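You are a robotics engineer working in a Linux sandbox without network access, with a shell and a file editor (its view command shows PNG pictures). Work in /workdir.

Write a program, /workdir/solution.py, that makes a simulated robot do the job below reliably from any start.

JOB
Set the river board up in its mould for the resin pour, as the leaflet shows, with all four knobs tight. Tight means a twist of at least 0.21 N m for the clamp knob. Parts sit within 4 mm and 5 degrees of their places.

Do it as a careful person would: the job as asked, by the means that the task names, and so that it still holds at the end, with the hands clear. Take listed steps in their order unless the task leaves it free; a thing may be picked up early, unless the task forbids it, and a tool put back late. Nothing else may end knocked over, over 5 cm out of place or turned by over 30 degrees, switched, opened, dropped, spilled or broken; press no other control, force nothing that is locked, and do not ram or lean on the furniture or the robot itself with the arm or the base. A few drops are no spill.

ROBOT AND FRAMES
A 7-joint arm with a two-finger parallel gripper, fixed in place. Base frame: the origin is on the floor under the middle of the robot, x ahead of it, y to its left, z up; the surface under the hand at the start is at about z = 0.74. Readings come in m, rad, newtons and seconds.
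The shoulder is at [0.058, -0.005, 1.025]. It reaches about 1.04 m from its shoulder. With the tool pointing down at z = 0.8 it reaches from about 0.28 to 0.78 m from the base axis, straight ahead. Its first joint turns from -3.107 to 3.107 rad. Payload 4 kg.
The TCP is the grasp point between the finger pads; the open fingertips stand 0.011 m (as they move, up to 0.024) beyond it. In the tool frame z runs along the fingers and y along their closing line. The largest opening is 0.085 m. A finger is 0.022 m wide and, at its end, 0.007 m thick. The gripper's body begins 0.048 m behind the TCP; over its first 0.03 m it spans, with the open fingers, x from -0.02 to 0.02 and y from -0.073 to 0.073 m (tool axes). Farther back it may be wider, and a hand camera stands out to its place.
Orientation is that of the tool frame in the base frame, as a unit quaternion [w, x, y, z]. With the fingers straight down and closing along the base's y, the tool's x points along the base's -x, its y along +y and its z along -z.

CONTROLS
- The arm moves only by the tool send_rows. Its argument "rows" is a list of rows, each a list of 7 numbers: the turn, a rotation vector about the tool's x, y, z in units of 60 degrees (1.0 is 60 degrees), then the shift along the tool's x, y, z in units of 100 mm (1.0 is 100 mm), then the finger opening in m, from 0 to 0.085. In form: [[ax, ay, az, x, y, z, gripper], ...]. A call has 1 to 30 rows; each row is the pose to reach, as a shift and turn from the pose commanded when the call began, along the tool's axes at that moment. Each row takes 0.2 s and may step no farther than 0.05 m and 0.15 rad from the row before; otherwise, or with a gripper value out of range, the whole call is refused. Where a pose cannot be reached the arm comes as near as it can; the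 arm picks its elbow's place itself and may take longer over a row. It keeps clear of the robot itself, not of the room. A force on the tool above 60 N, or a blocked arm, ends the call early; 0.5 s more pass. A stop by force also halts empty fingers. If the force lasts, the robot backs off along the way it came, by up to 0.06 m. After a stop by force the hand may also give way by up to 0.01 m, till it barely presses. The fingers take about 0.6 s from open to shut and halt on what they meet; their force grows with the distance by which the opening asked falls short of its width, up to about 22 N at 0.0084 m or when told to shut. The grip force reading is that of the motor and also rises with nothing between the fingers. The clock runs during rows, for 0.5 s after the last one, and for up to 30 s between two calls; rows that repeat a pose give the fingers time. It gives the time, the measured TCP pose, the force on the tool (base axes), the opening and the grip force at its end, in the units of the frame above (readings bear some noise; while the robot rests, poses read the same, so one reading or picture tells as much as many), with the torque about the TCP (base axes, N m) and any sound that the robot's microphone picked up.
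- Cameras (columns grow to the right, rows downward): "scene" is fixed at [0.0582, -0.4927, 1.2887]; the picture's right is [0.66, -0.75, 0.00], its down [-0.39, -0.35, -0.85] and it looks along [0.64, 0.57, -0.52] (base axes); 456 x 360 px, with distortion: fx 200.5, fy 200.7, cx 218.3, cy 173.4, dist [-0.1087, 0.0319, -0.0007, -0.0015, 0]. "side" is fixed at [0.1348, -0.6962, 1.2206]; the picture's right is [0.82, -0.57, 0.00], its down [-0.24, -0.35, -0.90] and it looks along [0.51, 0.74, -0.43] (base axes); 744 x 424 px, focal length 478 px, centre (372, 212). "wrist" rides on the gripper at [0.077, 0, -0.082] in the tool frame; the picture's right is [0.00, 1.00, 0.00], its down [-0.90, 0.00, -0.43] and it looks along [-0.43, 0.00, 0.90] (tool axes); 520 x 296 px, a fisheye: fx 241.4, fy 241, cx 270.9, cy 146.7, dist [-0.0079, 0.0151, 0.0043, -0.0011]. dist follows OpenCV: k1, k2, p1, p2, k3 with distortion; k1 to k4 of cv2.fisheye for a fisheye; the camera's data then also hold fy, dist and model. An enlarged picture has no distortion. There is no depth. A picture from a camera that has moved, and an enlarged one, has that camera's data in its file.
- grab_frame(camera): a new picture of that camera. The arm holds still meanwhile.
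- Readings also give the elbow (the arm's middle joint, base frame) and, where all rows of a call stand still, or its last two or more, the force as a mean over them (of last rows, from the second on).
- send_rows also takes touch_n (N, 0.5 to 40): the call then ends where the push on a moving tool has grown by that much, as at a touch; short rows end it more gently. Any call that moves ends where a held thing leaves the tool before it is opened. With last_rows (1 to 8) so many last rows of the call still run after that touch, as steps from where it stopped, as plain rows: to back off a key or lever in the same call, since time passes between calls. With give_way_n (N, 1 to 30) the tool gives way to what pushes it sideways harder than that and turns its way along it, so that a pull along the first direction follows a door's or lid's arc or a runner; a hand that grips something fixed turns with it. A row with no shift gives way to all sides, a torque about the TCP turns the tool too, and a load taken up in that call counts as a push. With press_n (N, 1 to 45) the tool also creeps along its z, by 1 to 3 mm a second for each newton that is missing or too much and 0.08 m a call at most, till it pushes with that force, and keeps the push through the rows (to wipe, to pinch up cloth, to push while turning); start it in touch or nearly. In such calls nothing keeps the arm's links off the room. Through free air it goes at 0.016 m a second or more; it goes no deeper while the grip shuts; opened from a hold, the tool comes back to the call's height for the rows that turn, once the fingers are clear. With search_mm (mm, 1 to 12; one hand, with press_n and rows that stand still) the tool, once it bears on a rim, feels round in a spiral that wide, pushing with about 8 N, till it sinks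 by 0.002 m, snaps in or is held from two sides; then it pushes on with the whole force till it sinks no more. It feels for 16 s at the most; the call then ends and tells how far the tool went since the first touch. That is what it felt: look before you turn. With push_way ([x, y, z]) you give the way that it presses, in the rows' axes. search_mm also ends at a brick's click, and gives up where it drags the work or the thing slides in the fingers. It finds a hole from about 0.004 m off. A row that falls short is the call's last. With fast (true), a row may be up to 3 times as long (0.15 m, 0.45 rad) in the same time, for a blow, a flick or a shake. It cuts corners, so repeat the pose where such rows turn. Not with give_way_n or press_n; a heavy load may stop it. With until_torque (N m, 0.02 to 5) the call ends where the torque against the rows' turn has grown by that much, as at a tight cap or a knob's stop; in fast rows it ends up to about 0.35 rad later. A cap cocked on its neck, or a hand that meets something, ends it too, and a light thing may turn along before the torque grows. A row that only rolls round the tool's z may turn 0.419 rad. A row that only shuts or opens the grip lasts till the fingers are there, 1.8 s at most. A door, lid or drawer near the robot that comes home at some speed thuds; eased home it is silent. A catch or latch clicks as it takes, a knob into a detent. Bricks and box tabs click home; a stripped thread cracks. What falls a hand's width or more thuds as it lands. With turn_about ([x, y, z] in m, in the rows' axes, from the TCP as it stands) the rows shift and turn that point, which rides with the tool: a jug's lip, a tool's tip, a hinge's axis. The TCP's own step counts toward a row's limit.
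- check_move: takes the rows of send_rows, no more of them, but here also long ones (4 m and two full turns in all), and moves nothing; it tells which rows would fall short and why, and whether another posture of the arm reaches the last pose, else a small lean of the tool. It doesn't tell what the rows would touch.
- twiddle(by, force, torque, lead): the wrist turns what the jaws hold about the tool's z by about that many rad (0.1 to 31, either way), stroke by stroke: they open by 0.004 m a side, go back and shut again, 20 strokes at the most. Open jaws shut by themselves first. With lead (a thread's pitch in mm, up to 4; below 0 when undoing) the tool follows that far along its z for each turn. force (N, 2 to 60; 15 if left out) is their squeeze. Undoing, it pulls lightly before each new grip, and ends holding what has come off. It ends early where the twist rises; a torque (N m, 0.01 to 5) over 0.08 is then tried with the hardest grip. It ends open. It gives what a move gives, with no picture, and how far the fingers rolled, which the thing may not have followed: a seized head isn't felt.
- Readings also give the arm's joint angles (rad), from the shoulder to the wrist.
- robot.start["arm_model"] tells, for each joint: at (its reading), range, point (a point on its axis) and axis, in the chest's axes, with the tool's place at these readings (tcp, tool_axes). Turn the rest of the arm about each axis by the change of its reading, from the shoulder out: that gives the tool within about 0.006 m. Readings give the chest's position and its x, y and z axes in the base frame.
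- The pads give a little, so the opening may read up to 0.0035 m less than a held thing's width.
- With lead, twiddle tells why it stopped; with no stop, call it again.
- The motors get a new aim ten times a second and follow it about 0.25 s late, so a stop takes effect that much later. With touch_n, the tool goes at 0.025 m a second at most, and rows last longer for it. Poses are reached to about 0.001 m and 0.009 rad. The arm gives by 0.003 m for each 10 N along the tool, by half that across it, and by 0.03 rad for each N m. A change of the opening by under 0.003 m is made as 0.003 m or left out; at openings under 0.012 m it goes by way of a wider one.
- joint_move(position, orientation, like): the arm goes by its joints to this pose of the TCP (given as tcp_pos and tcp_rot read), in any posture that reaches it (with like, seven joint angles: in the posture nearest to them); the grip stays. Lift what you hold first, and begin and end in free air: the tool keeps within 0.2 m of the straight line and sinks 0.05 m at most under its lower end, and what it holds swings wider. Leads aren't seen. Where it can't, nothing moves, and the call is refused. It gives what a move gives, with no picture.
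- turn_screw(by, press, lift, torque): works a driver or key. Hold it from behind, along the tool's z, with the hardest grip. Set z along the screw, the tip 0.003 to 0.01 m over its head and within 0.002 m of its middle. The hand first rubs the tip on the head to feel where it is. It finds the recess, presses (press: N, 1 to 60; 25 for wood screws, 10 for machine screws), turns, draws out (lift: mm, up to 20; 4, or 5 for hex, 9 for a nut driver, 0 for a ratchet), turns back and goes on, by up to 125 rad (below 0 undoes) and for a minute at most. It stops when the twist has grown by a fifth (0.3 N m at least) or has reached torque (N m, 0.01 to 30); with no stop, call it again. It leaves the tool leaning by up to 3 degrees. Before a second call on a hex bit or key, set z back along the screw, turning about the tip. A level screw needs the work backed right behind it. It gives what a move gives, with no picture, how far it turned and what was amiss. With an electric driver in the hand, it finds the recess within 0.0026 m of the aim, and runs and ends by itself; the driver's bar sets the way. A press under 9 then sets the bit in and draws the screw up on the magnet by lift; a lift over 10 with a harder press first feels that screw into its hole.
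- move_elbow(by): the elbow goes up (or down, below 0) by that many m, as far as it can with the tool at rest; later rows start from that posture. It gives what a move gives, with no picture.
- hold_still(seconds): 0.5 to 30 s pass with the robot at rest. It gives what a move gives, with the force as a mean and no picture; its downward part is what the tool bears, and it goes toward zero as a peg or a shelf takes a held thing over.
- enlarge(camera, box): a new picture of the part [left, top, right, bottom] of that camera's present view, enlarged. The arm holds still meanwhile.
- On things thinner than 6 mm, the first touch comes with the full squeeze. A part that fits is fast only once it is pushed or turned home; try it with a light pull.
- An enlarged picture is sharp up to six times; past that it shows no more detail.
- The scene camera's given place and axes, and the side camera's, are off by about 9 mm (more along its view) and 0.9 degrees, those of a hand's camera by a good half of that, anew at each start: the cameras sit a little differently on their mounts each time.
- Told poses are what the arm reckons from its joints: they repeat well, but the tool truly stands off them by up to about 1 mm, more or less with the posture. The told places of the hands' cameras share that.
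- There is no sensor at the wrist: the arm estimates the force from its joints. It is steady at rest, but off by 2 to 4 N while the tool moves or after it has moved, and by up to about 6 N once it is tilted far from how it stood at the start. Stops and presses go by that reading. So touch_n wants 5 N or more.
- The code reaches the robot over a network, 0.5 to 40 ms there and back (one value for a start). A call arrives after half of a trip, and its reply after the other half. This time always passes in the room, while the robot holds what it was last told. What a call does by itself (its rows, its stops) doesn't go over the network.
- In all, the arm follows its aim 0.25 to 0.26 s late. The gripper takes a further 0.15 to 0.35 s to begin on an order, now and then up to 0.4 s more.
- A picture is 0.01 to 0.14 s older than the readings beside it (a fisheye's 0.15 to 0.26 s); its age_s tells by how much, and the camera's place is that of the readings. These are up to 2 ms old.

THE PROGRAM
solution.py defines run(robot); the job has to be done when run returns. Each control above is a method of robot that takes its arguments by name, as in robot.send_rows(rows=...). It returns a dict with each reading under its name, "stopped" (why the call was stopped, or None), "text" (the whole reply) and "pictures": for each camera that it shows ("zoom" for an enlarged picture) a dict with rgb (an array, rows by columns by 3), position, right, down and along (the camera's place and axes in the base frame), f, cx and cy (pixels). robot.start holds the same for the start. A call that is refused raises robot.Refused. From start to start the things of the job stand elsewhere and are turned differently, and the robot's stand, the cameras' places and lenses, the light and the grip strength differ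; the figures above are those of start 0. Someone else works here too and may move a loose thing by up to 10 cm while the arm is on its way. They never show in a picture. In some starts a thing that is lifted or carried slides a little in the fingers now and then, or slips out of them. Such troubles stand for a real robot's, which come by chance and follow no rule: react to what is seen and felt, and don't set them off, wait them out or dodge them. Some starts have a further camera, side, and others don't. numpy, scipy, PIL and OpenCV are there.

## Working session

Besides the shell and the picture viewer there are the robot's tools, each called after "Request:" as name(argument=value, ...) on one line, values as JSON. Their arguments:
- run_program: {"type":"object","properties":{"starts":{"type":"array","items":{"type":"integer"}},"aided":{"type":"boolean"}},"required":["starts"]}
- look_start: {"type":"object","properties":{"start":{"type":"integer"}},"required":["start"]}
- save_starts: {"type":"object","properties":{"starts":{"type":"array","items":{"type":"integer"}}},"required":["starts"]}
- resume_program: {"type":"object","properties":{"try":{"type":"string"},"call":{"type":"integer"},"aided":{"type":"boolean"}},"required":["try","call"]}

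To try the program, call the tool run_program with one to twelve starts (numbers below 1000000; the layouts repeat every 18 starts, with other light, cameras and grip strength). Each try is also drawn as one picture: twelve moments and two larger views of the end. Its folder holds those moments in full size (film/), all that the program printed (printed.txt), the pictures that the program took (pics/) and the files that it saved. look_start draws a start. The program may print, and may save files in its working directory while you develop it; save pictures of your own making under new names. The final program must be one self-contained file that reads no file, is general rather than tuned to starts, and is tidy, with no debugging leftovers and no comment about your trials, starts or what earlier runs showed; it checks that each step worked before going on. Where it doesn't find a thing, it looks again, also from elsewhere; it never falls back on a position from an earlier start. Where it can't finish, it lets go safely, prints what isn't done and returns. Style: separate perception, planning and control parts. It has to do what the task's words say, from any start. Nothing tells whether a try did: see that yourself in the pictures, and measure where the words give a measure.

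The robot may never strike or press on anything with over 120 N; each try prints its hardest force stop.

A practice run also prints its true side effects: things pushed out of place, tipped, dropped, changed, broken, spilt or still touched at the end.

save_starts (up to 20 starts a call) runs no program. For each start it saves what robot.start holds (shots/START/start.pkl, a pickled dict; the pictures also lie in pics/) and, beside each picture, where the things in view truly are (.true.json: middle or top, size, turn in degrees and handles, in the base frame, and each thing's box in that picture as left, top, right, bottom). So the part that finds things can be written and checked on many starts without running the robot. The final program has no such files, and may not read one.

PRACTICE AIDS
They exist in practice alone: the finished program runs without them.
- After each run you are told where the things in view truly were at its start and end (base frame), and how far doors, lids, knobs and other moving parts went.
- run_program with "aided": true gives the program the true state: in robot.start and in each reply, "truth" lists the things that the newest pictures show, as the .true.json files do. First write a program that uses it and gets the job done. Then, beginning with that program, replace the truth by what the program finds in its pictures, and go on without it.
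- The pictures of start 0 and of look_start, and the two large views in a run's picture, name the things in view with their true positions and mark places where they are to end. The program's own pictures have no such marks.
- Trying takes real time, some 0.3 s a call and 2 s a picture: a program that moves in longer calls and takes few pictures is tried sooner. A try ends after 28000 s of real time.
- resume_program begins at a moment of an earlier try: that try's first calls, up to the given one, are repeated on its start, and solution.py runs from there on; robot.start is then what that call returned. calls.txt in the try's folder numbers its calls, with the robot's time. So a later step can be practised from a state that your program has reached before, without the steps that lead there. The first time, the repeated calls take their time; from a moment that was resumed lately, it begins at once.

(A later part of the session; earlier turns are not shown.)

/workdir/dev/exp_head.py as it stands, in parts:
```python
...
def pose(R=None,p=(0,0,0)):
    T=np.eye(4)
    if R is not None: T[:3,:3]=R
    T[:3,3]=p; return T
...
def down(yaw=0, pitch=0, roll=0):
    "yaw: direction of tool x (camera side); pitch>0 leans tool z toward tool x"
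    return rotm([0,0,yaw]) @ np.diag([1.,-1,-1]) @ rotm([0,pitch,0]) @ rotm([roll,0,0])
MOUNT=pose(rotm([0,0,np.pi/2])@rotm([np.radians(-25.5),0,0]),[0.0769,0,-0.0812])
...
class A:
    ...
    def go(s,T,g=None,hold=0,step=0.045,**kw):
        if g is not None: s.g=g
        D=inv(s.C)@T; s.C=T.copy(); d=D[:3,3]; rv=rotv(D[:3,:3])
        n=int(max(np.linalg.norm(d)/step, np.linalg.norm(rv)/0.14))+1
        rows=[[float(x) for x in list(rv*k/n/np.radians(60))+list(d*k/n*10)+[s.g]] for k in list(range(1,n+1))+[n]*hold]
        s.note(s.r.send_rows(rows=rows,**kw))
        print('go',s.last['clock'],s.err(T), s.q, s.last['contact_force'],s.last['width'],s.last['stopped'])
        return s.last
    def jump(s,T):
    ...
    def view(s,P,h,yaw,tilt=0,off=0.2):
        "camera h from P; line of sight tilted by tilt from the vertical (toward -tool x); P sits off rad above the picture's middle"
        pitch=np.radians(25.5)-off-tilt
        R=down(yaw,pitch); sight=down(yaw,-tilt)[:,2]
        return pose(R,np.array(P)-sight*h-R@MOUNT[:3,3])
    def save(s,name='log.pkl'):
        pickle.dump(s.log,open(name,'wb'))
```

View /workdir/start0/pics/000_side.png

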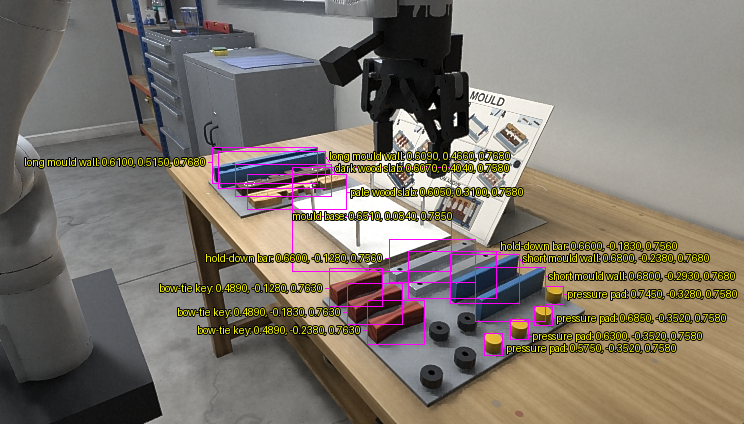

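View /workdir/tmp/side0.png

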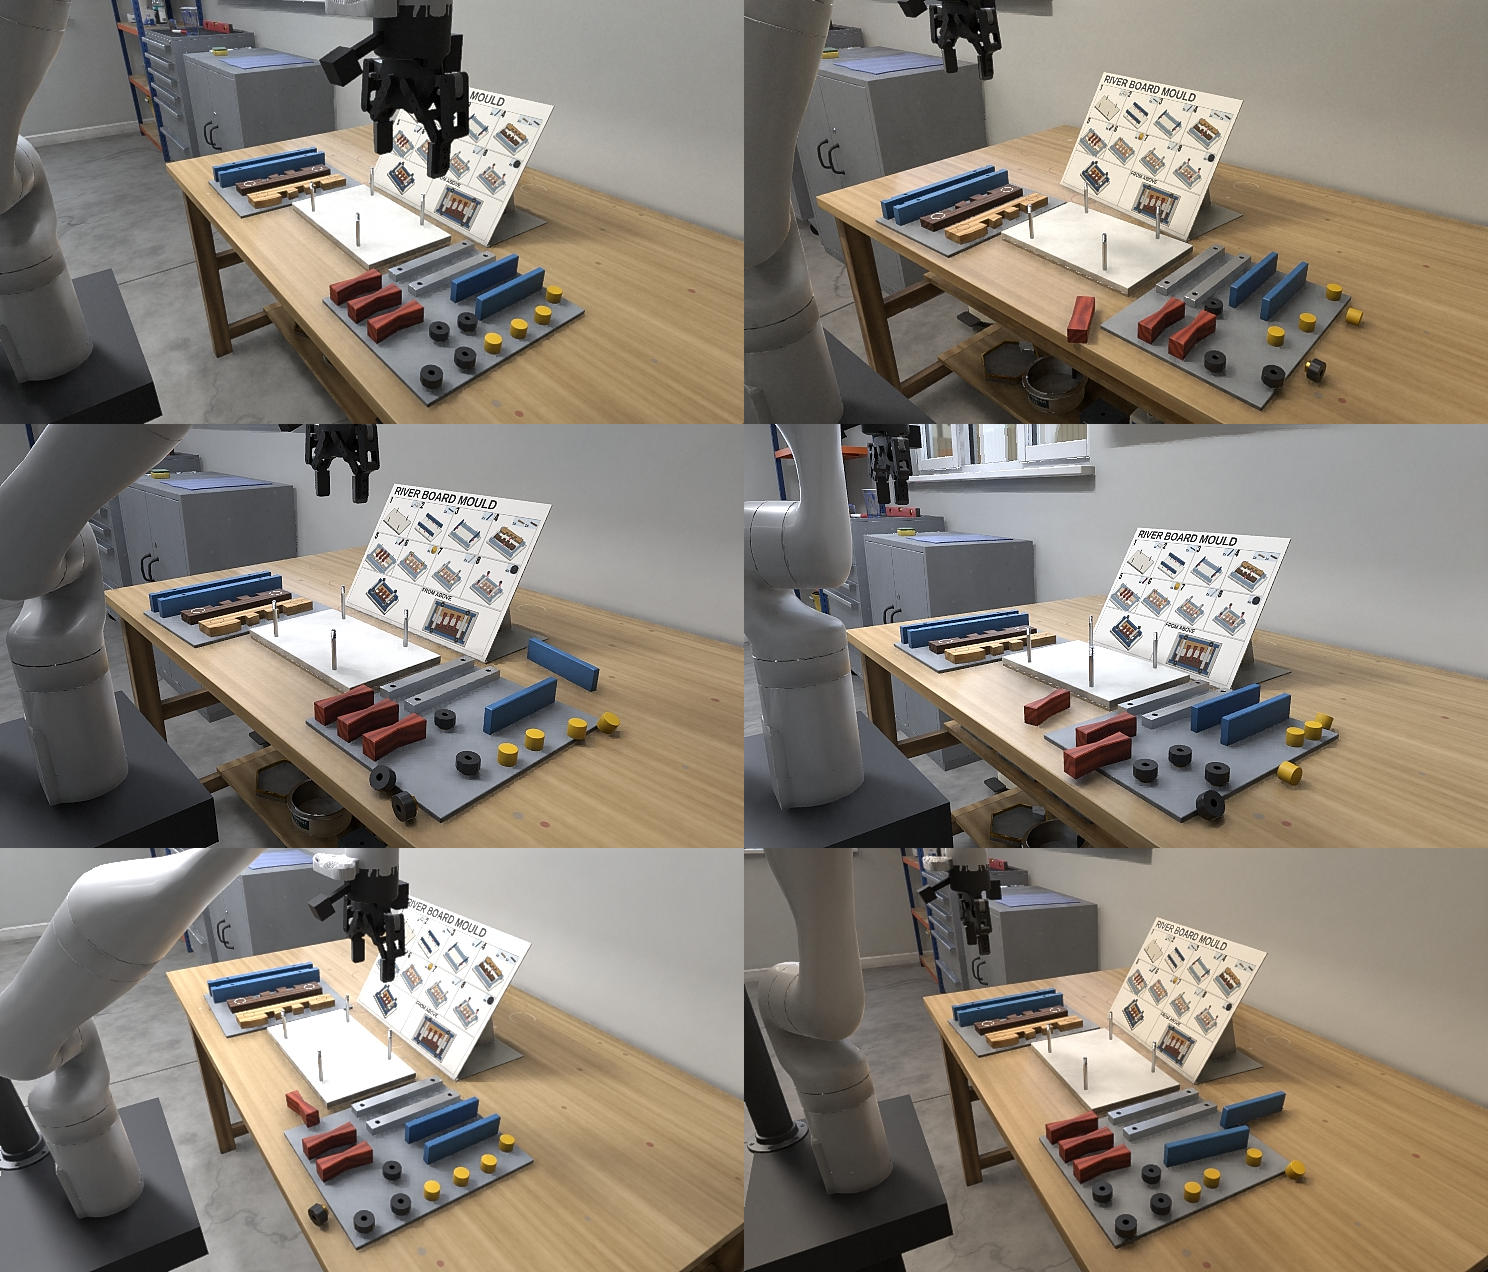

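```bash
cd /workdir && cat dev/an4.py dev/an5.py tmp/mont.py; ls runs/002_start0/pics runs/003_start0/pics runs/004_start1/pics; python -c "
import pickle
s=pickle.load(open('shots/0/start.pkl','rb'))
for k,v in s.items():
    if k!='pictures': print(k, v if k!='text' else v[:300])
for k,v in s['pictures'].items():
    print(k,{a:b for a,b in v.items() if a!='rgb'})
"
```

```text
exec(open('dev/exp_head.py').read())
from scipy.optimize import least_squares
from scipy.ndimage import map_coordinates
log=pickle.load(open('runs/006_start6/log.pkl','rb'))
def ex(v): return pose(rotm(v[3:]),v[:3])
CAL=ex(np.array([4.8,0.3,-10.7,7.4,3.3,-7.0])*1e-3)
def camT(c): return pose(Rot.from_matrix(np.array([c['right'],c['down'],c['along']]).T).as_matrix(),c['position'])@CAL
def pj(c,Tc,P):
    X=(P-Tc[:3,3])@Tc[:3,:3]; return X[...,:2]/X[...,2:]*c['f']+[c['cx'],c['cy']]
def ortho(c,z,x0,x1,y0,y1,res):
    xs=np.arange(x0,x1,res); ys=np.arange(y1,y0,-res)
    P=np.stack(np.broadcast_arrays(xs[None],ys[:,None],z),-1)
    u=(pj(c,camT(c),P)-0.5).astype(np.float32)
    return cv2.remap(c['rgb'],u[...,0],u[...,1],cv2.INTER_CUBIC)[...,::-1]
if __name__=='__main__':
    o=ortho(log[0]['pic'],0.7715,0.31,0.59,0.27,0.44,0.00015)
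    cv2.imwrite('tmp/m.png',o)
exec(open('dev/an4.py').read().split("if __name__")[0])
def grid(o,x0,y1,res,step=0.01):
    o=o.copy()
    for x in np.arange(np.ceil(x0/step)*step,x0+o.shape[1]*res,step):
        u=int(round((x-x0)/res)); cv2.line(o,(u,0),(u,12),(0,255,0)); cv2.putText(o,'%.0f'%(x*1000),(u-12,24),0,0.4,(0,255,0))
    for y in np.arange(np.floor(y1/step)*step,y1-o.shape[0]*res,-step):
        v=int(round((y1-y)/res)); cv2.line(o,(0,v),(12,v),(0,255,0)); cv2.putText(o,'%.0f'%(y*1000),(14,v+4),0,0.4,(0,255,0))
    return o
def samp(c,P):
    u=pj(c,camT(c),P)-0.5; g=cv2.GaussianBlur(c['rgb'].astype(np.float32),(0,0),0.6)
    return np.stack([map_coordinates(g[...,k],[u[...,1],u[...,0]],order=3,mode='nearest') for k in range(3)],-1)
def edges(c,A,B,w=0.0005,thr=25):
    A=np.array(A);B=np.array(B);L=np.linalg.norm(B-A);d=(B-A)/L;n=np.cross(d,[0,0,1])
    s=np.arange(0,L,0.00002); v=np.mean([samp(c,A+s[:,None]*d+n*o) for o in np.linspace(-w,w,5)],0)
    g=np.linalg.norm(np.gradient(v,axis=0),axis=1)/0.02
    k=np.where((g[1:-1]>g[:-2])&(g[1:-1]>=g[2:])&(g[1:-1]>thr))[0]+1
    ax=np.abs(d).argmax()
    return ' '.join('%.2f(%d)'%((A+s[i]*d)[ax]*1000,g[i]) for i in k)
if __name__=='__main__':
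    P=[l['pic'] for l in log]
    for i,l in enumerate(log[:23]): print(i,l['tag'],l['P'],end='; ')
    print()
    print('slab pale x', edges(P[0],[0.31,0.312,0.768],[0.59,0.312,0.768]))
    print('slab dark x', edges(P[0],[0.31,0.397,0.768],[0.59,0.397,0.768]))
    print('wall x', edges(P[9],[0.29,0.463,0.788],[0.61,0.463,0.788],thr=15))
    print('wall x groove', edges(P[9],[0.29,0.470,0.788],[0.61,0.470,0.788],thr=15))
    print('wall close x', edges(P[10],[0.295,0.463,0.788],[0.37,0.463,0.788],thr=15), '|', edges(P[10],[0.295,0.470,0.788],[0.37,0.470,0.788],thr=15))
    print('wall close x', edges(P[11],[0.53,0.463,0.788],[0.605,0.463,0.788],thr=15), '|', edges(P[11],[0.53,0.470,0.788],[0.605,0.470,0.788],thr=15))
    print('wall close y', edges(P[11],[0.545,0.445,0.788],[0.545,0.48,0.788],thr=15), '|', edges(P[11],[0.581,0.445,0.788],[0.581,0.48,0.788],thr=15))
    print('wall close y', edges(P[10],[0.355,0.445,0.788],[0.355,0.48,0.788],thr=15), '|', edges(P[10],[0.319,0.445,0.788],[0.319,0.48,0.788],thr=15))
    print('bar x', edges(P[17],[0.40,-0.128,0.764],[0.62,-0.128,0.764]))
    print('bar close', edges(P[18],[0.41,-0.128,0.764],[0.45,-0.128,0.764]),'|',edges(P[18],[0.431,-0.145,0.764],[0.431,-0.11,0.764]))
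    print('key x', edges(P[20],[0.285,-0.238,0.778],[0.39,-0.238,0.778],thr=15))
    for x in (0.298,0.31,0.33,0.339,0.348,0.368,0.38): print('key y',x, edges(P[20],[x,-0.255,0.778],[x,-0.22,0.778],w=0.0002,thr=20))
    print('short', edges(P[21],[0.45,-0.293,0.788],[0.61,-0.293,0.788],thr=15),'|',edges(P[21],[0.53,-0.305,0.788],[0.53,-0.28,0.788],thr=10))
    for i in range(12,16):
        c=P[i]; x,y,_=log[i]['P']; print('stud',edges(c,[x-0.009,y,0.831],[x+0.009,y,0.831]),'|',edges(c,[x,y-0.009,0.831],[x,y+0.009,0.831]), '| plate',edges(c,[x+np.sign(x-0.48)*0.012,y,0.76],[x+np.sign(x-0.48)*0.032,y,0.76]))
import cv2, numpy as np, glob, sys
def mont(fs, out, cols=4, size=None):
    ims=[cv2.imread(f) for f in fs]
    if size: ims=[cv2.resize(i,None,fx=size/max(i.shape[:2]),fy=size/max(i.shape[:2]),interpolation=cv2.INTER_AREA) for i in ims]
    h=max(i.shape[0] for i in ims); w=max(i.shape[1] for i in ims)
    rows=(len(ims)+cols-1)//cols
    m=np.zeros((rows*h,cols*w,3),np.uint8)
    for k,(i,f) in enumerate(zip(ims,fs)):
        i=i.copy(); cv2.putText(i,f.split('/')[-1][:-4],(3,14),0,0.45,(0,255,0),1)
        m[k//cols*h:k//cols*h+i.shape[0],k%cols*w:k%cols*w+i.shape[1]]=i
    cv2.imwrite(out,m)
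if __name__=='__main__':
    out=sys.argv[1]; cols=int(sys.argv[2]); size=int(sys.argv[3])
    mont(sys.argv[4:],out,cols,size or None)
runs/002_start0/pics:
000_scene.json
000_scene.png
000_side.json
000_side.png
000_wrist.json
000_wrist.png
001_zoom.json
001_zoom.png
003_wrist.json
003_wrist.png
004_zoom.json
004_zoom.png
005_zoom.json
005_zoom.png
006_zoom.json
006_zoom.png
007_zoom.json
007_zoom.png
008_zoom.json
008_zoom.png
009_zoom.json
009_zoom.png

runs/003_start0/pics:
000_scene.json
000_scene.png
000_side.json
000_side.png
000_wrist.json
000_wrist.png
002_wrist.json
002_wrist.png
004_wrist.json
004_wrist.png
005_zoom.json
005_zoom.png
006_zoom.json
006_zoom.png
007_zoom.json
007_zoom.png
008_zoom.json
008_zoom.png
009_zoom.json
009_zoom.png
010_zoom.json
010_zoom.png
011_zoom.json
011_zoom.png
012_zoom.json
012_zoom.png
013_zoom.json
013_zoom.png
014_zoom.json
014_zoom.png
015_zoom.json
015_zoom.png
016_zoom.json
016_zoom.png

runs/004_start1/pics:
000_scene.json
000_scene.png
000_side.json
000_side.png
000_wrist.json
000_wrist.png
002_wrist.json
002_wrist.png
003_zoom.json
003_zoom.png
005_wrist.json
005_wrist.png
006_zoom.json
006_zoom.png
008_wrist.json
008_wrist.png
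009_zoom.json
009_zoom.png
012_wrist.json
012_wrist.png
013_zoom.json
013_zoom.png
015_wrist.json
015_wrist.png
016_zoom.json
016_zoom.png
019_wrist.json
019_wrist.png
020_zoom.json
020_zoom.png
022_wrist.json
022_wrist.png
023_zoom.json
023_zoom.png
026_wrist.json
026_wrist.png
027_zoom.json
027_zoom.png
029_wrist.json
029_wrist.png
030_zoom.json
030_zoom.png
032_wrist.json
032_wrist.png
033_zoom.json
033_zoom.png
036_wrist.json
036_wrist.png
037_zoom.json
037_zoom.png
039_wrist.json
039_wrist.png
040_zoom.json
040_zoom.png
stopped None
text clock: 0.0
tcp_pos: [0.4448, -0.3114, 1.0542]
tcp_rot: [0.0, 0.0, 1.0, 0.002]
contact_force: [0.0, 0.0, 0.0]
torque: [0.0, 0.0, 0.0]
width: 0.0853
finger_force: 0.0
joint angles: [-0.431, 0.464, 0.424, 1.257, -0.188, 1.461, -2.306]
elbow: [0.231, -0.0851, 1.4001]
chest position: [0.0, -0.0, 1.0247]

clock 0.0
tcp_pos [0.4448, -0.3114, 1.0542]
tcp_rot [0.0, 0.0, 1.0, 0.002]
contact_force [0.0, 0.0, 0.0]
torque [0.0, 0.0, 0.0]
width 0.0853
finger_force 0.0
joint angles [-0.431, 0.464, 0.424, 1.257, -0.188, 1.461, -2.306]
elbow [0.231, -0.0851, 1.4001]
chest position [0.0, -0.0, 1.0247]
chest axes [[1.0, 0.0004, 0.0], [-0.0004, 1.0, 0.0], [0.0, 0.0, 1.0]]
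arm_model {'at': [-0.4311, 0.46356, 0.42412, 1.25681, -0.18762, 1.46154, -2.30558], 'range': [[-3.05433, 3.05433], [-2.19911, 2.19911], [-3.05433, 3.05433], [0.03491, 2.53073], [-3.05433, 3.05433], [-2.04204, 2.04204], [-3.05433, 3.05433]], 'point': [[0.06, 0.0, -0.1284], [0.0578, -0.0049, 0.0], [0.1406, -0.05, 0.1882], [0.2306, -0.085, 0.3752], [0.374, -0.2344, 0.3508], [0.4447, -0.3124, 0.339], [0.4448, -0.3118, 0.1716]], 'axis': [[0.0, 0.0, 1.0], [0.4179, 0.9085, 0.0], [-0.4063, 0.1869, -0.8944], [0.7153, 0.6742, -0.184], [-0.6663, 0.7373, 0.1113], [0.742, 0.6704, 0.0014], [0.0005, -0.0026, 1.0]], 'slides': [False, False, False, False, False, False, False], 'tcp': [0.4447, -0.3114, 0.0295], 'tool_axes': [[-1.0, 0.0001, 0.0005], [0.0001, 1.0, 0.0026], [-0.0005, 0.0026, -1.0]]}
scene {'position': array([ 0.0582, -0.4927,  1.2887]), 'right': array([ 0.6626, -0.749 ,  0.    ]), 'down': array([-0.3904, -0.3454, -0.8534]), 'along': array([ 0.6392,  0.5655, -0.5212]), 'f': 200.5, 'cx': 218.3, 'cy': 173.4, 'fy': 200.7, 'dist': array([-0.1087,  0.0319, -0.0007, -0.0015,  0.    ]), 'model': 'radial', 'age_s': 0.091}
wrist {'position': array([ 0.3682, -0.3119,  1.1355]), 'right': array([-5.0e-04,  1.0e+00,  2.3e-03]), 'down': array([ 9.027e-01, -5.000e-04,  4.302e-01]), 'along': array([ 0.4302,  0.0023, -0.9027]), 'f': 241.4, 'cx': 270.9, 'cy': 146.7, 'fy': 241.0, 'dist': array([-0.0079,  0.0151,  0.0043, -0.0011]), 'model': 'fisheye', 'age_s': 0.189}
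side {'position': array([ 0.1348, -0.6962,  1.2206]), 'right': array([ 0.823 , -0.5681,  0.    ]), 'down': array([-0.2448, -0.3546, -0.9024]), 'along': array([ 0.5126,  0.7427, -0.4309]), 'f': 477.7, 'cx': 372.0, 'cy': 212.0, 'age_s': 0.099}
```

```bash
cd /workdir && python tmp/mont.py tmp/m.png 4 420 runs/003_start0/pics/0{05,06,07,08,09,10,11,12,13,14,15,16}_zoom.png && python - <<'E'
import pickle,cv2,numpy as np
log=pickle.load(open('runs/006_start6/log.pkl','rb'))
print(len(log))
ims=[cv2.resize(l['pic']['rgb'][...,::-1],(300,300),interpolation=cv2.INTER_AREA) for l in log]
for i,im in enumerate(ims): cv2.putText(im,str(i),(4,16),0,0.6,(0,255,0),2)
while len(ims)%6: ims.append(ims[0]*0)
cv2.imwrite('tmp/m2.png',np.vstack([np.hstack(ims[i:i+6]) for i in range(0,len(ims),6)]))
E
```

```text
31
```

View /workdir/tmp/m.png

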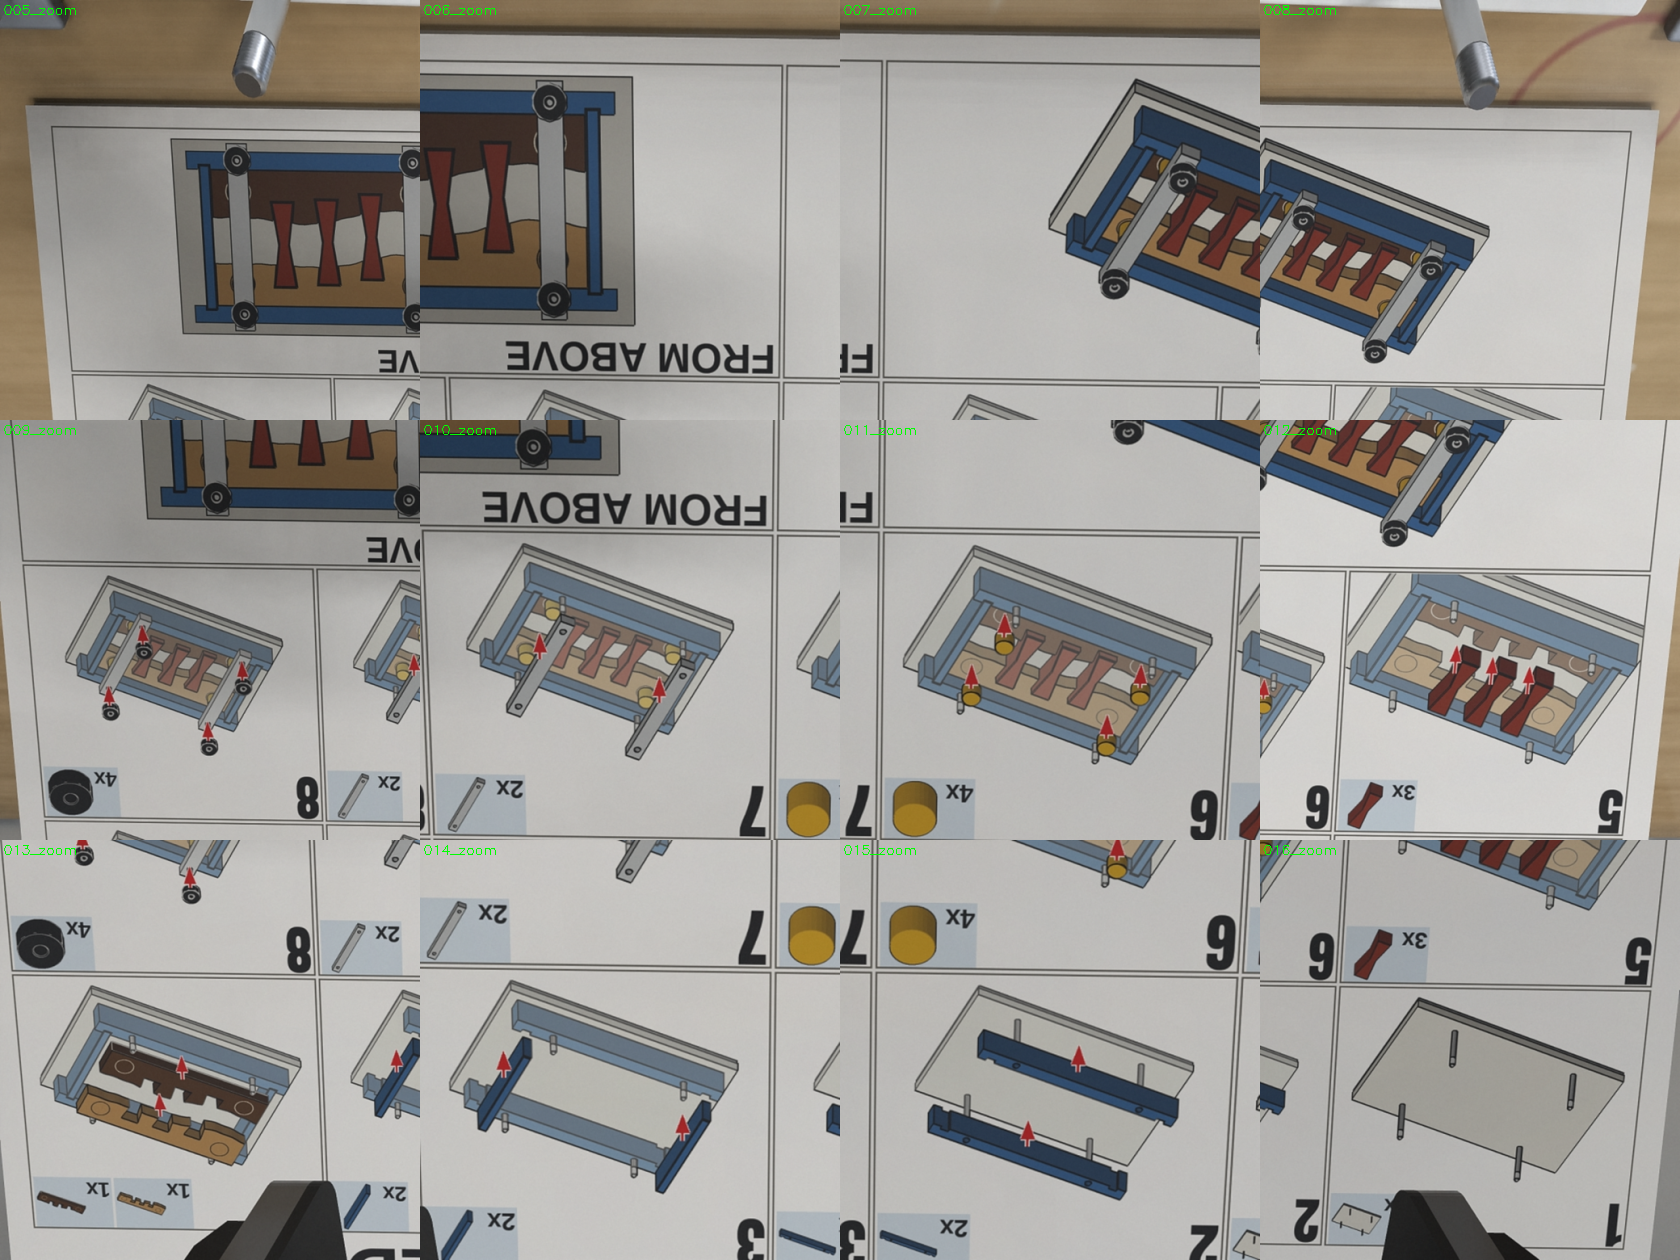

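View /workdir/tmp/m2.png

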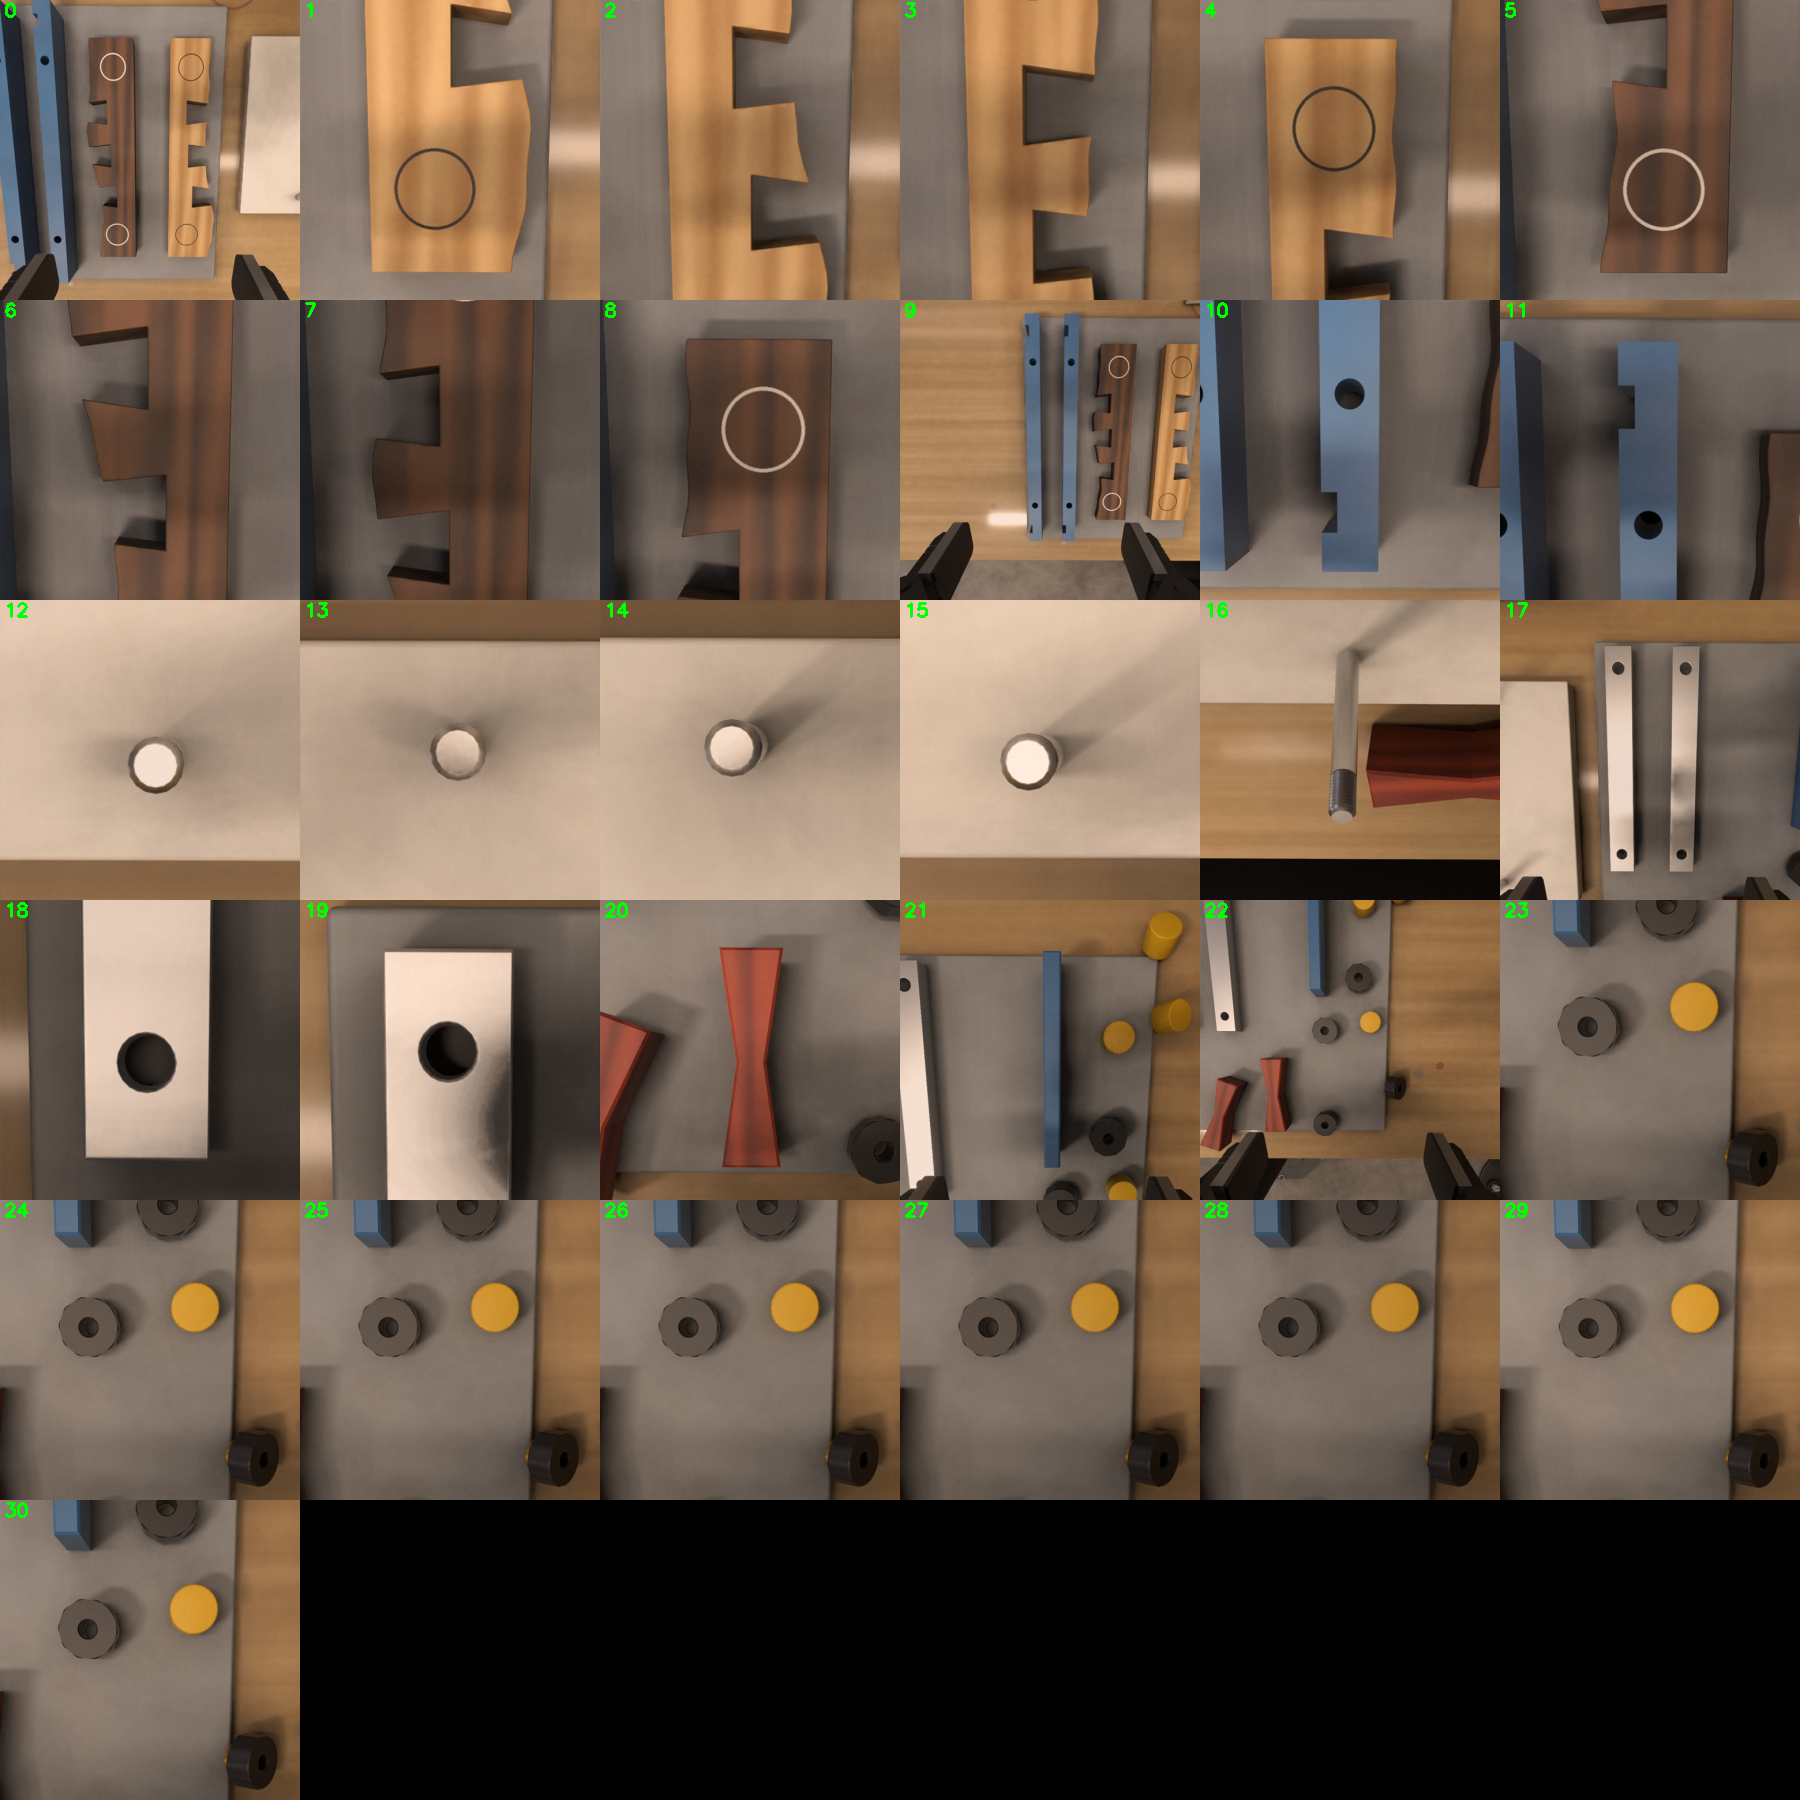

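```bash
mkdir -p /workdir/src && cd /workdir && cat > dev/exp_survey.py <<'E'
def run(robot):
    import builtins
    a=A(robot); pr=builtins.print
    out=open('log.txt','w'); builtins.print=lambda *x,**k: pr(*x,file=out)
    try:
        def campose(az,r,z,pitch,yaw=0):
            R=down(az+yaw,pitch); c=np.array([0.06+r*np.cos(az),r*np.sin(az),z])
            return pose(R,c-R@MOUNT[:3,3])
        def shot(box,tag):
            r=robot.enlarge(camera='wrist',box=box)
            a.log.append(dict(tag=tag,pic=r['pictures']['zoom'],T=a.T.copy(),C=a.C.copy(),q=a.q.copy(),width=a.last['width']))
        first=True
        for az,r,p in [(-42,.40,5),(-32,.62,15),(-5,.62,15),(-5,.40,5),(30,.40,5),(22,.62,15),(50,.64,18),(62,.44,8)]:
            T=campose(np.radians(az),r,1.17,np.radians(p))
            if first: a.jump(T); first=False
            else: a.go(T)
            shot([140,0,400,190],'s')
        b=[t for t in robot.start['truth'] if t['name']=='mould base'][0]
        P=np.array(b['centre']); P[2]=0.76; yaw=np.radians(b['yaw'])
        a.jump(a.view(P,0.33,yaw+np.pi/2,0.0,0.2)); shot([140,0,400,200],'b')
        a.go(a.view(P,0.27,yaw+np.pi/2,0.45,0.2)); shot([110,0,430,240],'b')
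        a.go(a.view(P,0.29,yaw+np.pi,0.1,0.15)); shot([140,0,400,220],'b')
        a.go(a.view(P,0.29,yaw,0.1,0.15)); shot([140,0,400,220],'b')
        a.go(pose(down(yaw+np.pi/2),P+down(yaw+np.pi/2)[:,0]*0.06+[0,0,0.115])); shot([130,100,410,296],'f')
        a.go(a.C,g=0.02,hold=3); shot([190,120,350,296],'f')
        if 'side' in robot.start['pictures']:
            c=robot.start['pictures']['side']
            for k,(dy,g) in enumerate([(0,0.085),(np.pi/2,0.085),(np.pi/2,0.02)]):
                Q=np.array([0.42,-0.2,0.93]); d=Q-c['position']; az=np.arctan2(d[1],d[0])
                a.go(pose(down(az-np.pi/2+dy),Q+[0,0,0.05]),g=g,hold=3)
                d=Q+[0,0,0.13]-c['position']; u=np.array([d@c['right'],d@c['down']])/(d@c['along'])*c['f']+[c['cx'],c['cy']]
                box=[float(np.clip(u[0]-120,0,700)),float(max(u[1]-120,0)),float(u[0]+120),float(max(u[1]-120,0)+240)]
                r=robot.enlarge(camera='side',box=box); a.log.append(dict(tag='side',pic=r['pictures']['zoom'],T=a.T.copy(),width=a.last['width']))
    finally:
        a.save(); builtins.print=pr; out.close()
E
cat dev/exp_head.py dev/exp_survey.py > solution.py
```

```text
(no output)
```

Request:
run_program(starts=[1,13], aided=true)

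```text
start 1: the program ran to its end; ended at 49 s after 34 calls; force stops 0; side effects: none; picture: runs/009_start1/film.png
truly, at the start (base frame, m): mould base middle [0.63, 0.03, 0.785], turned -90.0 degrees; long mould wall middle [0.574, 0.458, 0.768], turned 2.0 degrees; short mould wall middle [0.681, -0.287, 0.768], turned -90.0 degrees; hold-down bar middle [0.661, -0.177, 0.756], turned -90.0 degrees; long mould wall middle [0.575, 0.409, 0.768], turned 2.0 degrees; short mould wall middle [0.681, -0.342, 0.768], turned -90.0 degrees; hold-down bar middle [0.661, -0.232, 0.756], turned -90.0 degrees; dark wood slab middle [0.577, 0.348, 0.758], turned 2.0 degrees; pale wood slab middle [0.579, 0.253, 0.758], turned 2.0 degrees; bow-tie key middle [0.425, -0.128, 0.752], turned 120.0 degrees; bow-tie key middle [0.49, -0.233, 0.763], turned -90.0 degrees; bow-tie key middle [0.49, -0.288, 0.763], turned -90.0 degrees; pressure pad middle [0.741, -0.401, 0.758], turned -90.0 degrees; pressure pad middle [0.702, -0.449, 0.752], turned -176.0 degrees; pressure pad middle [0.631, -0.401, 0.758], turned -90.0 degrees; pressure pad middle [0.569, -0.38, 0.758], turned -59.0 degrees
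truly, at the end (base frame, m): mould base middle [0.63, 0.03, 0.785], turned -90.0 degrees; long mould wall middle [0.574, 0.458, 0.768], turned 2.0 degrees; short mould wall middle [0.681, -0.287, 0.768], turned -90.0 degrees; hold-down bar middle [0.661, -0.177, 0.756], turned -90.0 degrees; long mould wall middle [0.575, 0.409, 0.768], turned 2.0 degrees; short mould wall middle [0.681, -0.342, 0.768], turned -90.0 degrees; hold-down bar middle [0.661, -0.232, 0.756], turned -90.0 degrees; dark wood slab middle [0.577, 0.348, 0.758], turned 2.0 degrees; pale wood slab middle [0.579, 0.253, 0.758], turned 2.0 degrees; bow-tie key middle [0.425, -0.128, 0.752], turned 120.0 degrees; bow-tie key middle [0.49, -0.233, 0.763], turned -90.0 degrees; bow-tie key middle [0.49, -0.288, 0.763], turned -90.0 degrees; pressure pad middle [0.741, -0.401, 0.758], turned -90.0 degrees; pressure pad middle [0.702, -0.449, 0.752], turned -176.0 degrees; pressure pad middle [0.631, -0.401, 0.758], turned -90.0 degrees; pressure pad middle [0.569, -0.38, 0.758], turned -59.0 degrees

start 13: the program ran to its end; ended at 47 s after 34 calls; force stops 0; side effects: none; picture: runs/009_start13/film.png
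truly, at the start (base frame, m): mould base middle [0.438, 0.23, 0.785], turned -89.0 degrees; long mould wall middle [0.433, 0.712, 0.749], turned 179.0 degrees; short mould wall middle [0.48, -0.088, 0.768], turned -90.0 degrees; hold-down bar middle [0.46, 0.022, 0.756], turned -90.0 degrees; long mould wall middle [0.487, 0.62, 0.768], turned -179.0 degrees; short mould wall middle [0.48, -0.143, 0.768], turned -90.0 degrees; hold-down bar middle [0.46, -0.033, 0.756], turned -90.0 degrees; dark wood slab middle [0.398, 0.558, 0.758], turned -1.0 degrees; pale wood slab middle [0.396, 0.463, 0.758], turned -1.0 degrees; bow-tie key middle [0.289, 0.022, 0.763], turned -90.0 degrees; bow-tie key middle [0.289, -0.033, 0.763], turned -90.0 degrees; bow-tie key middle [0.341, -0.087, 0.763], turned 84.0 degrees; pressure pad middle [0.558, -0.219, 0.758], turned 71.0 degrees; pressure pad middle [0.496, -0.188, 0.758], turned 139.0 degrees; pressure pad middle [0.43, -0.202, 0.758], turned -90.0 degrees; pressure pad middle [0.364, -0.249, 0.752], turned -4.0 degrees
truly, at the end (base frame, m): mould base middle [0.438, 0.23, 0.785], turned -89.0 degrees; long mould wall middle [0.433, 0.712, 0.749], turned 179.0 degrees; short mould wall middle [0.48, -0.088, 0.768], turned -90.0 degrees; hold-down bar middle [0.46, 0.022, 0.756], turned -90.0 degrees; long mould wall middle [0.487, 0.62, 0.768], turned -179.0 degrees; short mould wall middle [0.48, -0.143, 0.768], turned -90.0 degrees; hold-down bar middle [0.46, -0.033, 0.756], turned -90.0 degrees; dark wood slab middle [0.398, 0.558, 0.758], turned -1.0 degrees; pale wood slab middle [0.396, 0.463, 0.758], turned -1.0 degrees; bow-tie key middle [0.289, 0.022, 0.763], turned -90.0 degrees; bow-tie key middle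 [0.289, -0.033, 0.763], turned -90.0 degrees; bow-tie key middle [0.341, -0.087, 0.763], turned 84.0 degrees; pressure pad middle [0.558, -0.219, 0.758], turned 71.0 degrees; pressure pad middle [0.496, -0.188, 0.758], turned 139.0 degrees; pressure pad middle [0.43, -0.202, 0.758], turned -90.0 degrees; pressure pad middle [0.364, -0.249, 0.752], turned -4.0 degrees
```

```bash
cd /workdir && cat runs/009_start1/log.txt | cut -c1-170 && python - <<'E'
import pickle,cv2,numpy as np
log=pickle.load(open('runs/009_start1/log.pkl','rb'))
ims=[]
for l in log:
    im=l['pic']['rgb'][...,::-1]; print(l['tag'],im.shape,l['pic']['f'],l['pic']['cx'],l['pic']['cy'])
    ims.append(cv2.resize(im,(340,340),interpolation=cv2.INTER_AREA))
while len(ims)%5: ims.append(ims[0]*0)
cv2.imwrite('tmp/m.png',np.vstack([np.hstack(ims[i:i+5]) for i in range(0,len(ims),5)]))
E
```

```text
jump 8.1 [ 0.5  0.3  0.3 -4.6 -4.1  2.1] [-0.038 -0.038  0.674  1.775  0.03   1.312 -0.028] [-0.0151 -0.0431  0.6988  1.779   0.0305  1.3083 -0.0254] [1.7, 0.1, -0.5] Non
go 9.8 [-0.2 -0.2  0.1 -0.2 -5.4  5.3] [-0.199  0.464  0.606  1.269 -0.316  1.236  0.225] [1.2, -1.7, -0.8] 0.0852 None
go 11.6 [-0.3  0.5 -0.2 -6.8 -0.4  0.7] [ 0.195  0.442  0.459  1.276 -0.225  1.208  0.164] [1.3, -2.3, -0.5] 0.0852 None
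go 13.4 [-0.2  0.  -0.3  2.   4.8  0.9] [ 0.328 -0.031  0.408  1.777  0.012  1.302 -0.01 ] [0.0, -2.6, -0.3] 0.0852 None
go 15.8 [ 0.8 -0.3  0.3  0.4  4.  -0.8] [ 0.599 -0.019  0.08   1.763  0.     1.306  0.005] [1.2, -1.0, -0.3] 0.0852 None
go 18.3 [-1.1  0.3  0.1 -1.7 -0.5  0. ] [ 0.513  0.426  0.209  1.269 -0.105  1.194  0.077] [0.6, -0.9, -1.4] 0.0852 None
go 21.0 [ 0.4  0.2  0.2 -0.5  0.4  0.6] [ 0.899  0.454  0.049  1.243 -0.028  1.133  0.019] [1.0, -0.6, -0.6] 0.0852 None
go 22.9 [-0.8 -0.2 -0.3  3.1  2.5  4.2] [ 1.     0.054 -0.08   1.707  0.002  1.237 -0.003] [0.4, -1.2, 1.7] 0.0852 None
jump 26.1 [ 0.2 -0.2 -0.4  0.  -0.6  0. ] [ 0.045  0.374 -0.026  1.606  0.033  0.922 -0.086] [ 0.0443  0.3709 -0.0287  1.6064  0.0346  0.9202 -0.0879] [0.9, 1.1, -0.3] No
go 27.6 [ 0.3  0.1  0.6  1.6  2.6 -4.2] [ 0.04   0.963 -0.01   0.677 -0.003  1.703 -0.044] [1.3, -1.0, 2.1] 0.0852 None
go 30.5 [-0.3  0.9  0.  -3.8  1.9 -4.6] [-0.332  0.745 -0.461  1.15   0.113  1.293  1.529] [0.6, -0.1, 0.3] 0.0852 None
go 35.8 [ 0.1  0.4 -0.7  4.6  1.9 -3.8] [ 0.436  0.747  0.475  1.127 -0.124  1.339 -1.611] [1.0, -0.6, 0.7] 0.0852 None
go 38.7 [-0.4  0.1  0.2  0.  -2.   0. ] [ 0.047  0.911  0.003  0.977 -0.003  1.255 -0.044] [-0.3, -0.9, 0.5] 0.0852 None
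go 40.7 [-0.3 -0.1  0.3  0.  -2.   0. ] [ 0.047  0.911  0.003  0.977 -0.003  1.255 -0.044] [0.2, -0.8, 0.6] 0.0201 None
go 43.6 [ 0.  -0.2  0.2  2.8 -3.5 -0.7] [-0.314  0.312  0.264  1.712 -0.091  1.131 -0.272] [1.9, 1.0, -0.8] 0.0852 None
go 47.2 [-0.1 -0.1  0.1 -2.6  1.2  1.2] [-0.538  0.309 -0.035  1.71   0.01   1.119  1.194] [1.4, -1.2, -2.2] 0.0852 None
go 49.1 [-0.1 -0.1  0.1 -2.6  1.2  1.2] [-0.538  0.309 -0.035  1.71   0.01   1.119  1.194] [1.4, -1.2, -2.1] 0.0196 None
s (520, 520, 3) 372.9 262.1 369.3
s (520, 520, 3) 372.9 262.1 369.3
s (520, 520, 3) 372.9 262.1 369.3
s (520, 520, 3) 372.9 262.1 369.3
s (520, 520, 3) 372.9 262.1 369.3
s (520, 520, 3) 372.9 262.1 369.3
s (520, 520, 3) 372.9 262.1 369.3
s (520, 520, 3) 372.9 262.1 369.3
b (520, 520, 3) 372.9 262.1 360.3
b (520, 520, 3) 282.8 261.9 310.7
b (520, 520, 3) 372.9 262.1 341.6
b (520, 520, 3) 372.9 262.1 341.6
f (520, 520, 3) 337.1 261.9 158.3
f (520, 520, 3) 602.4 262.7 69.5
side (424, 744, 3) 974.7 365.3 356.9
side (424, 744, 3) 974.7 365.3 356.9
side (424, 744, 3) 974.7 365.3 356.9
```

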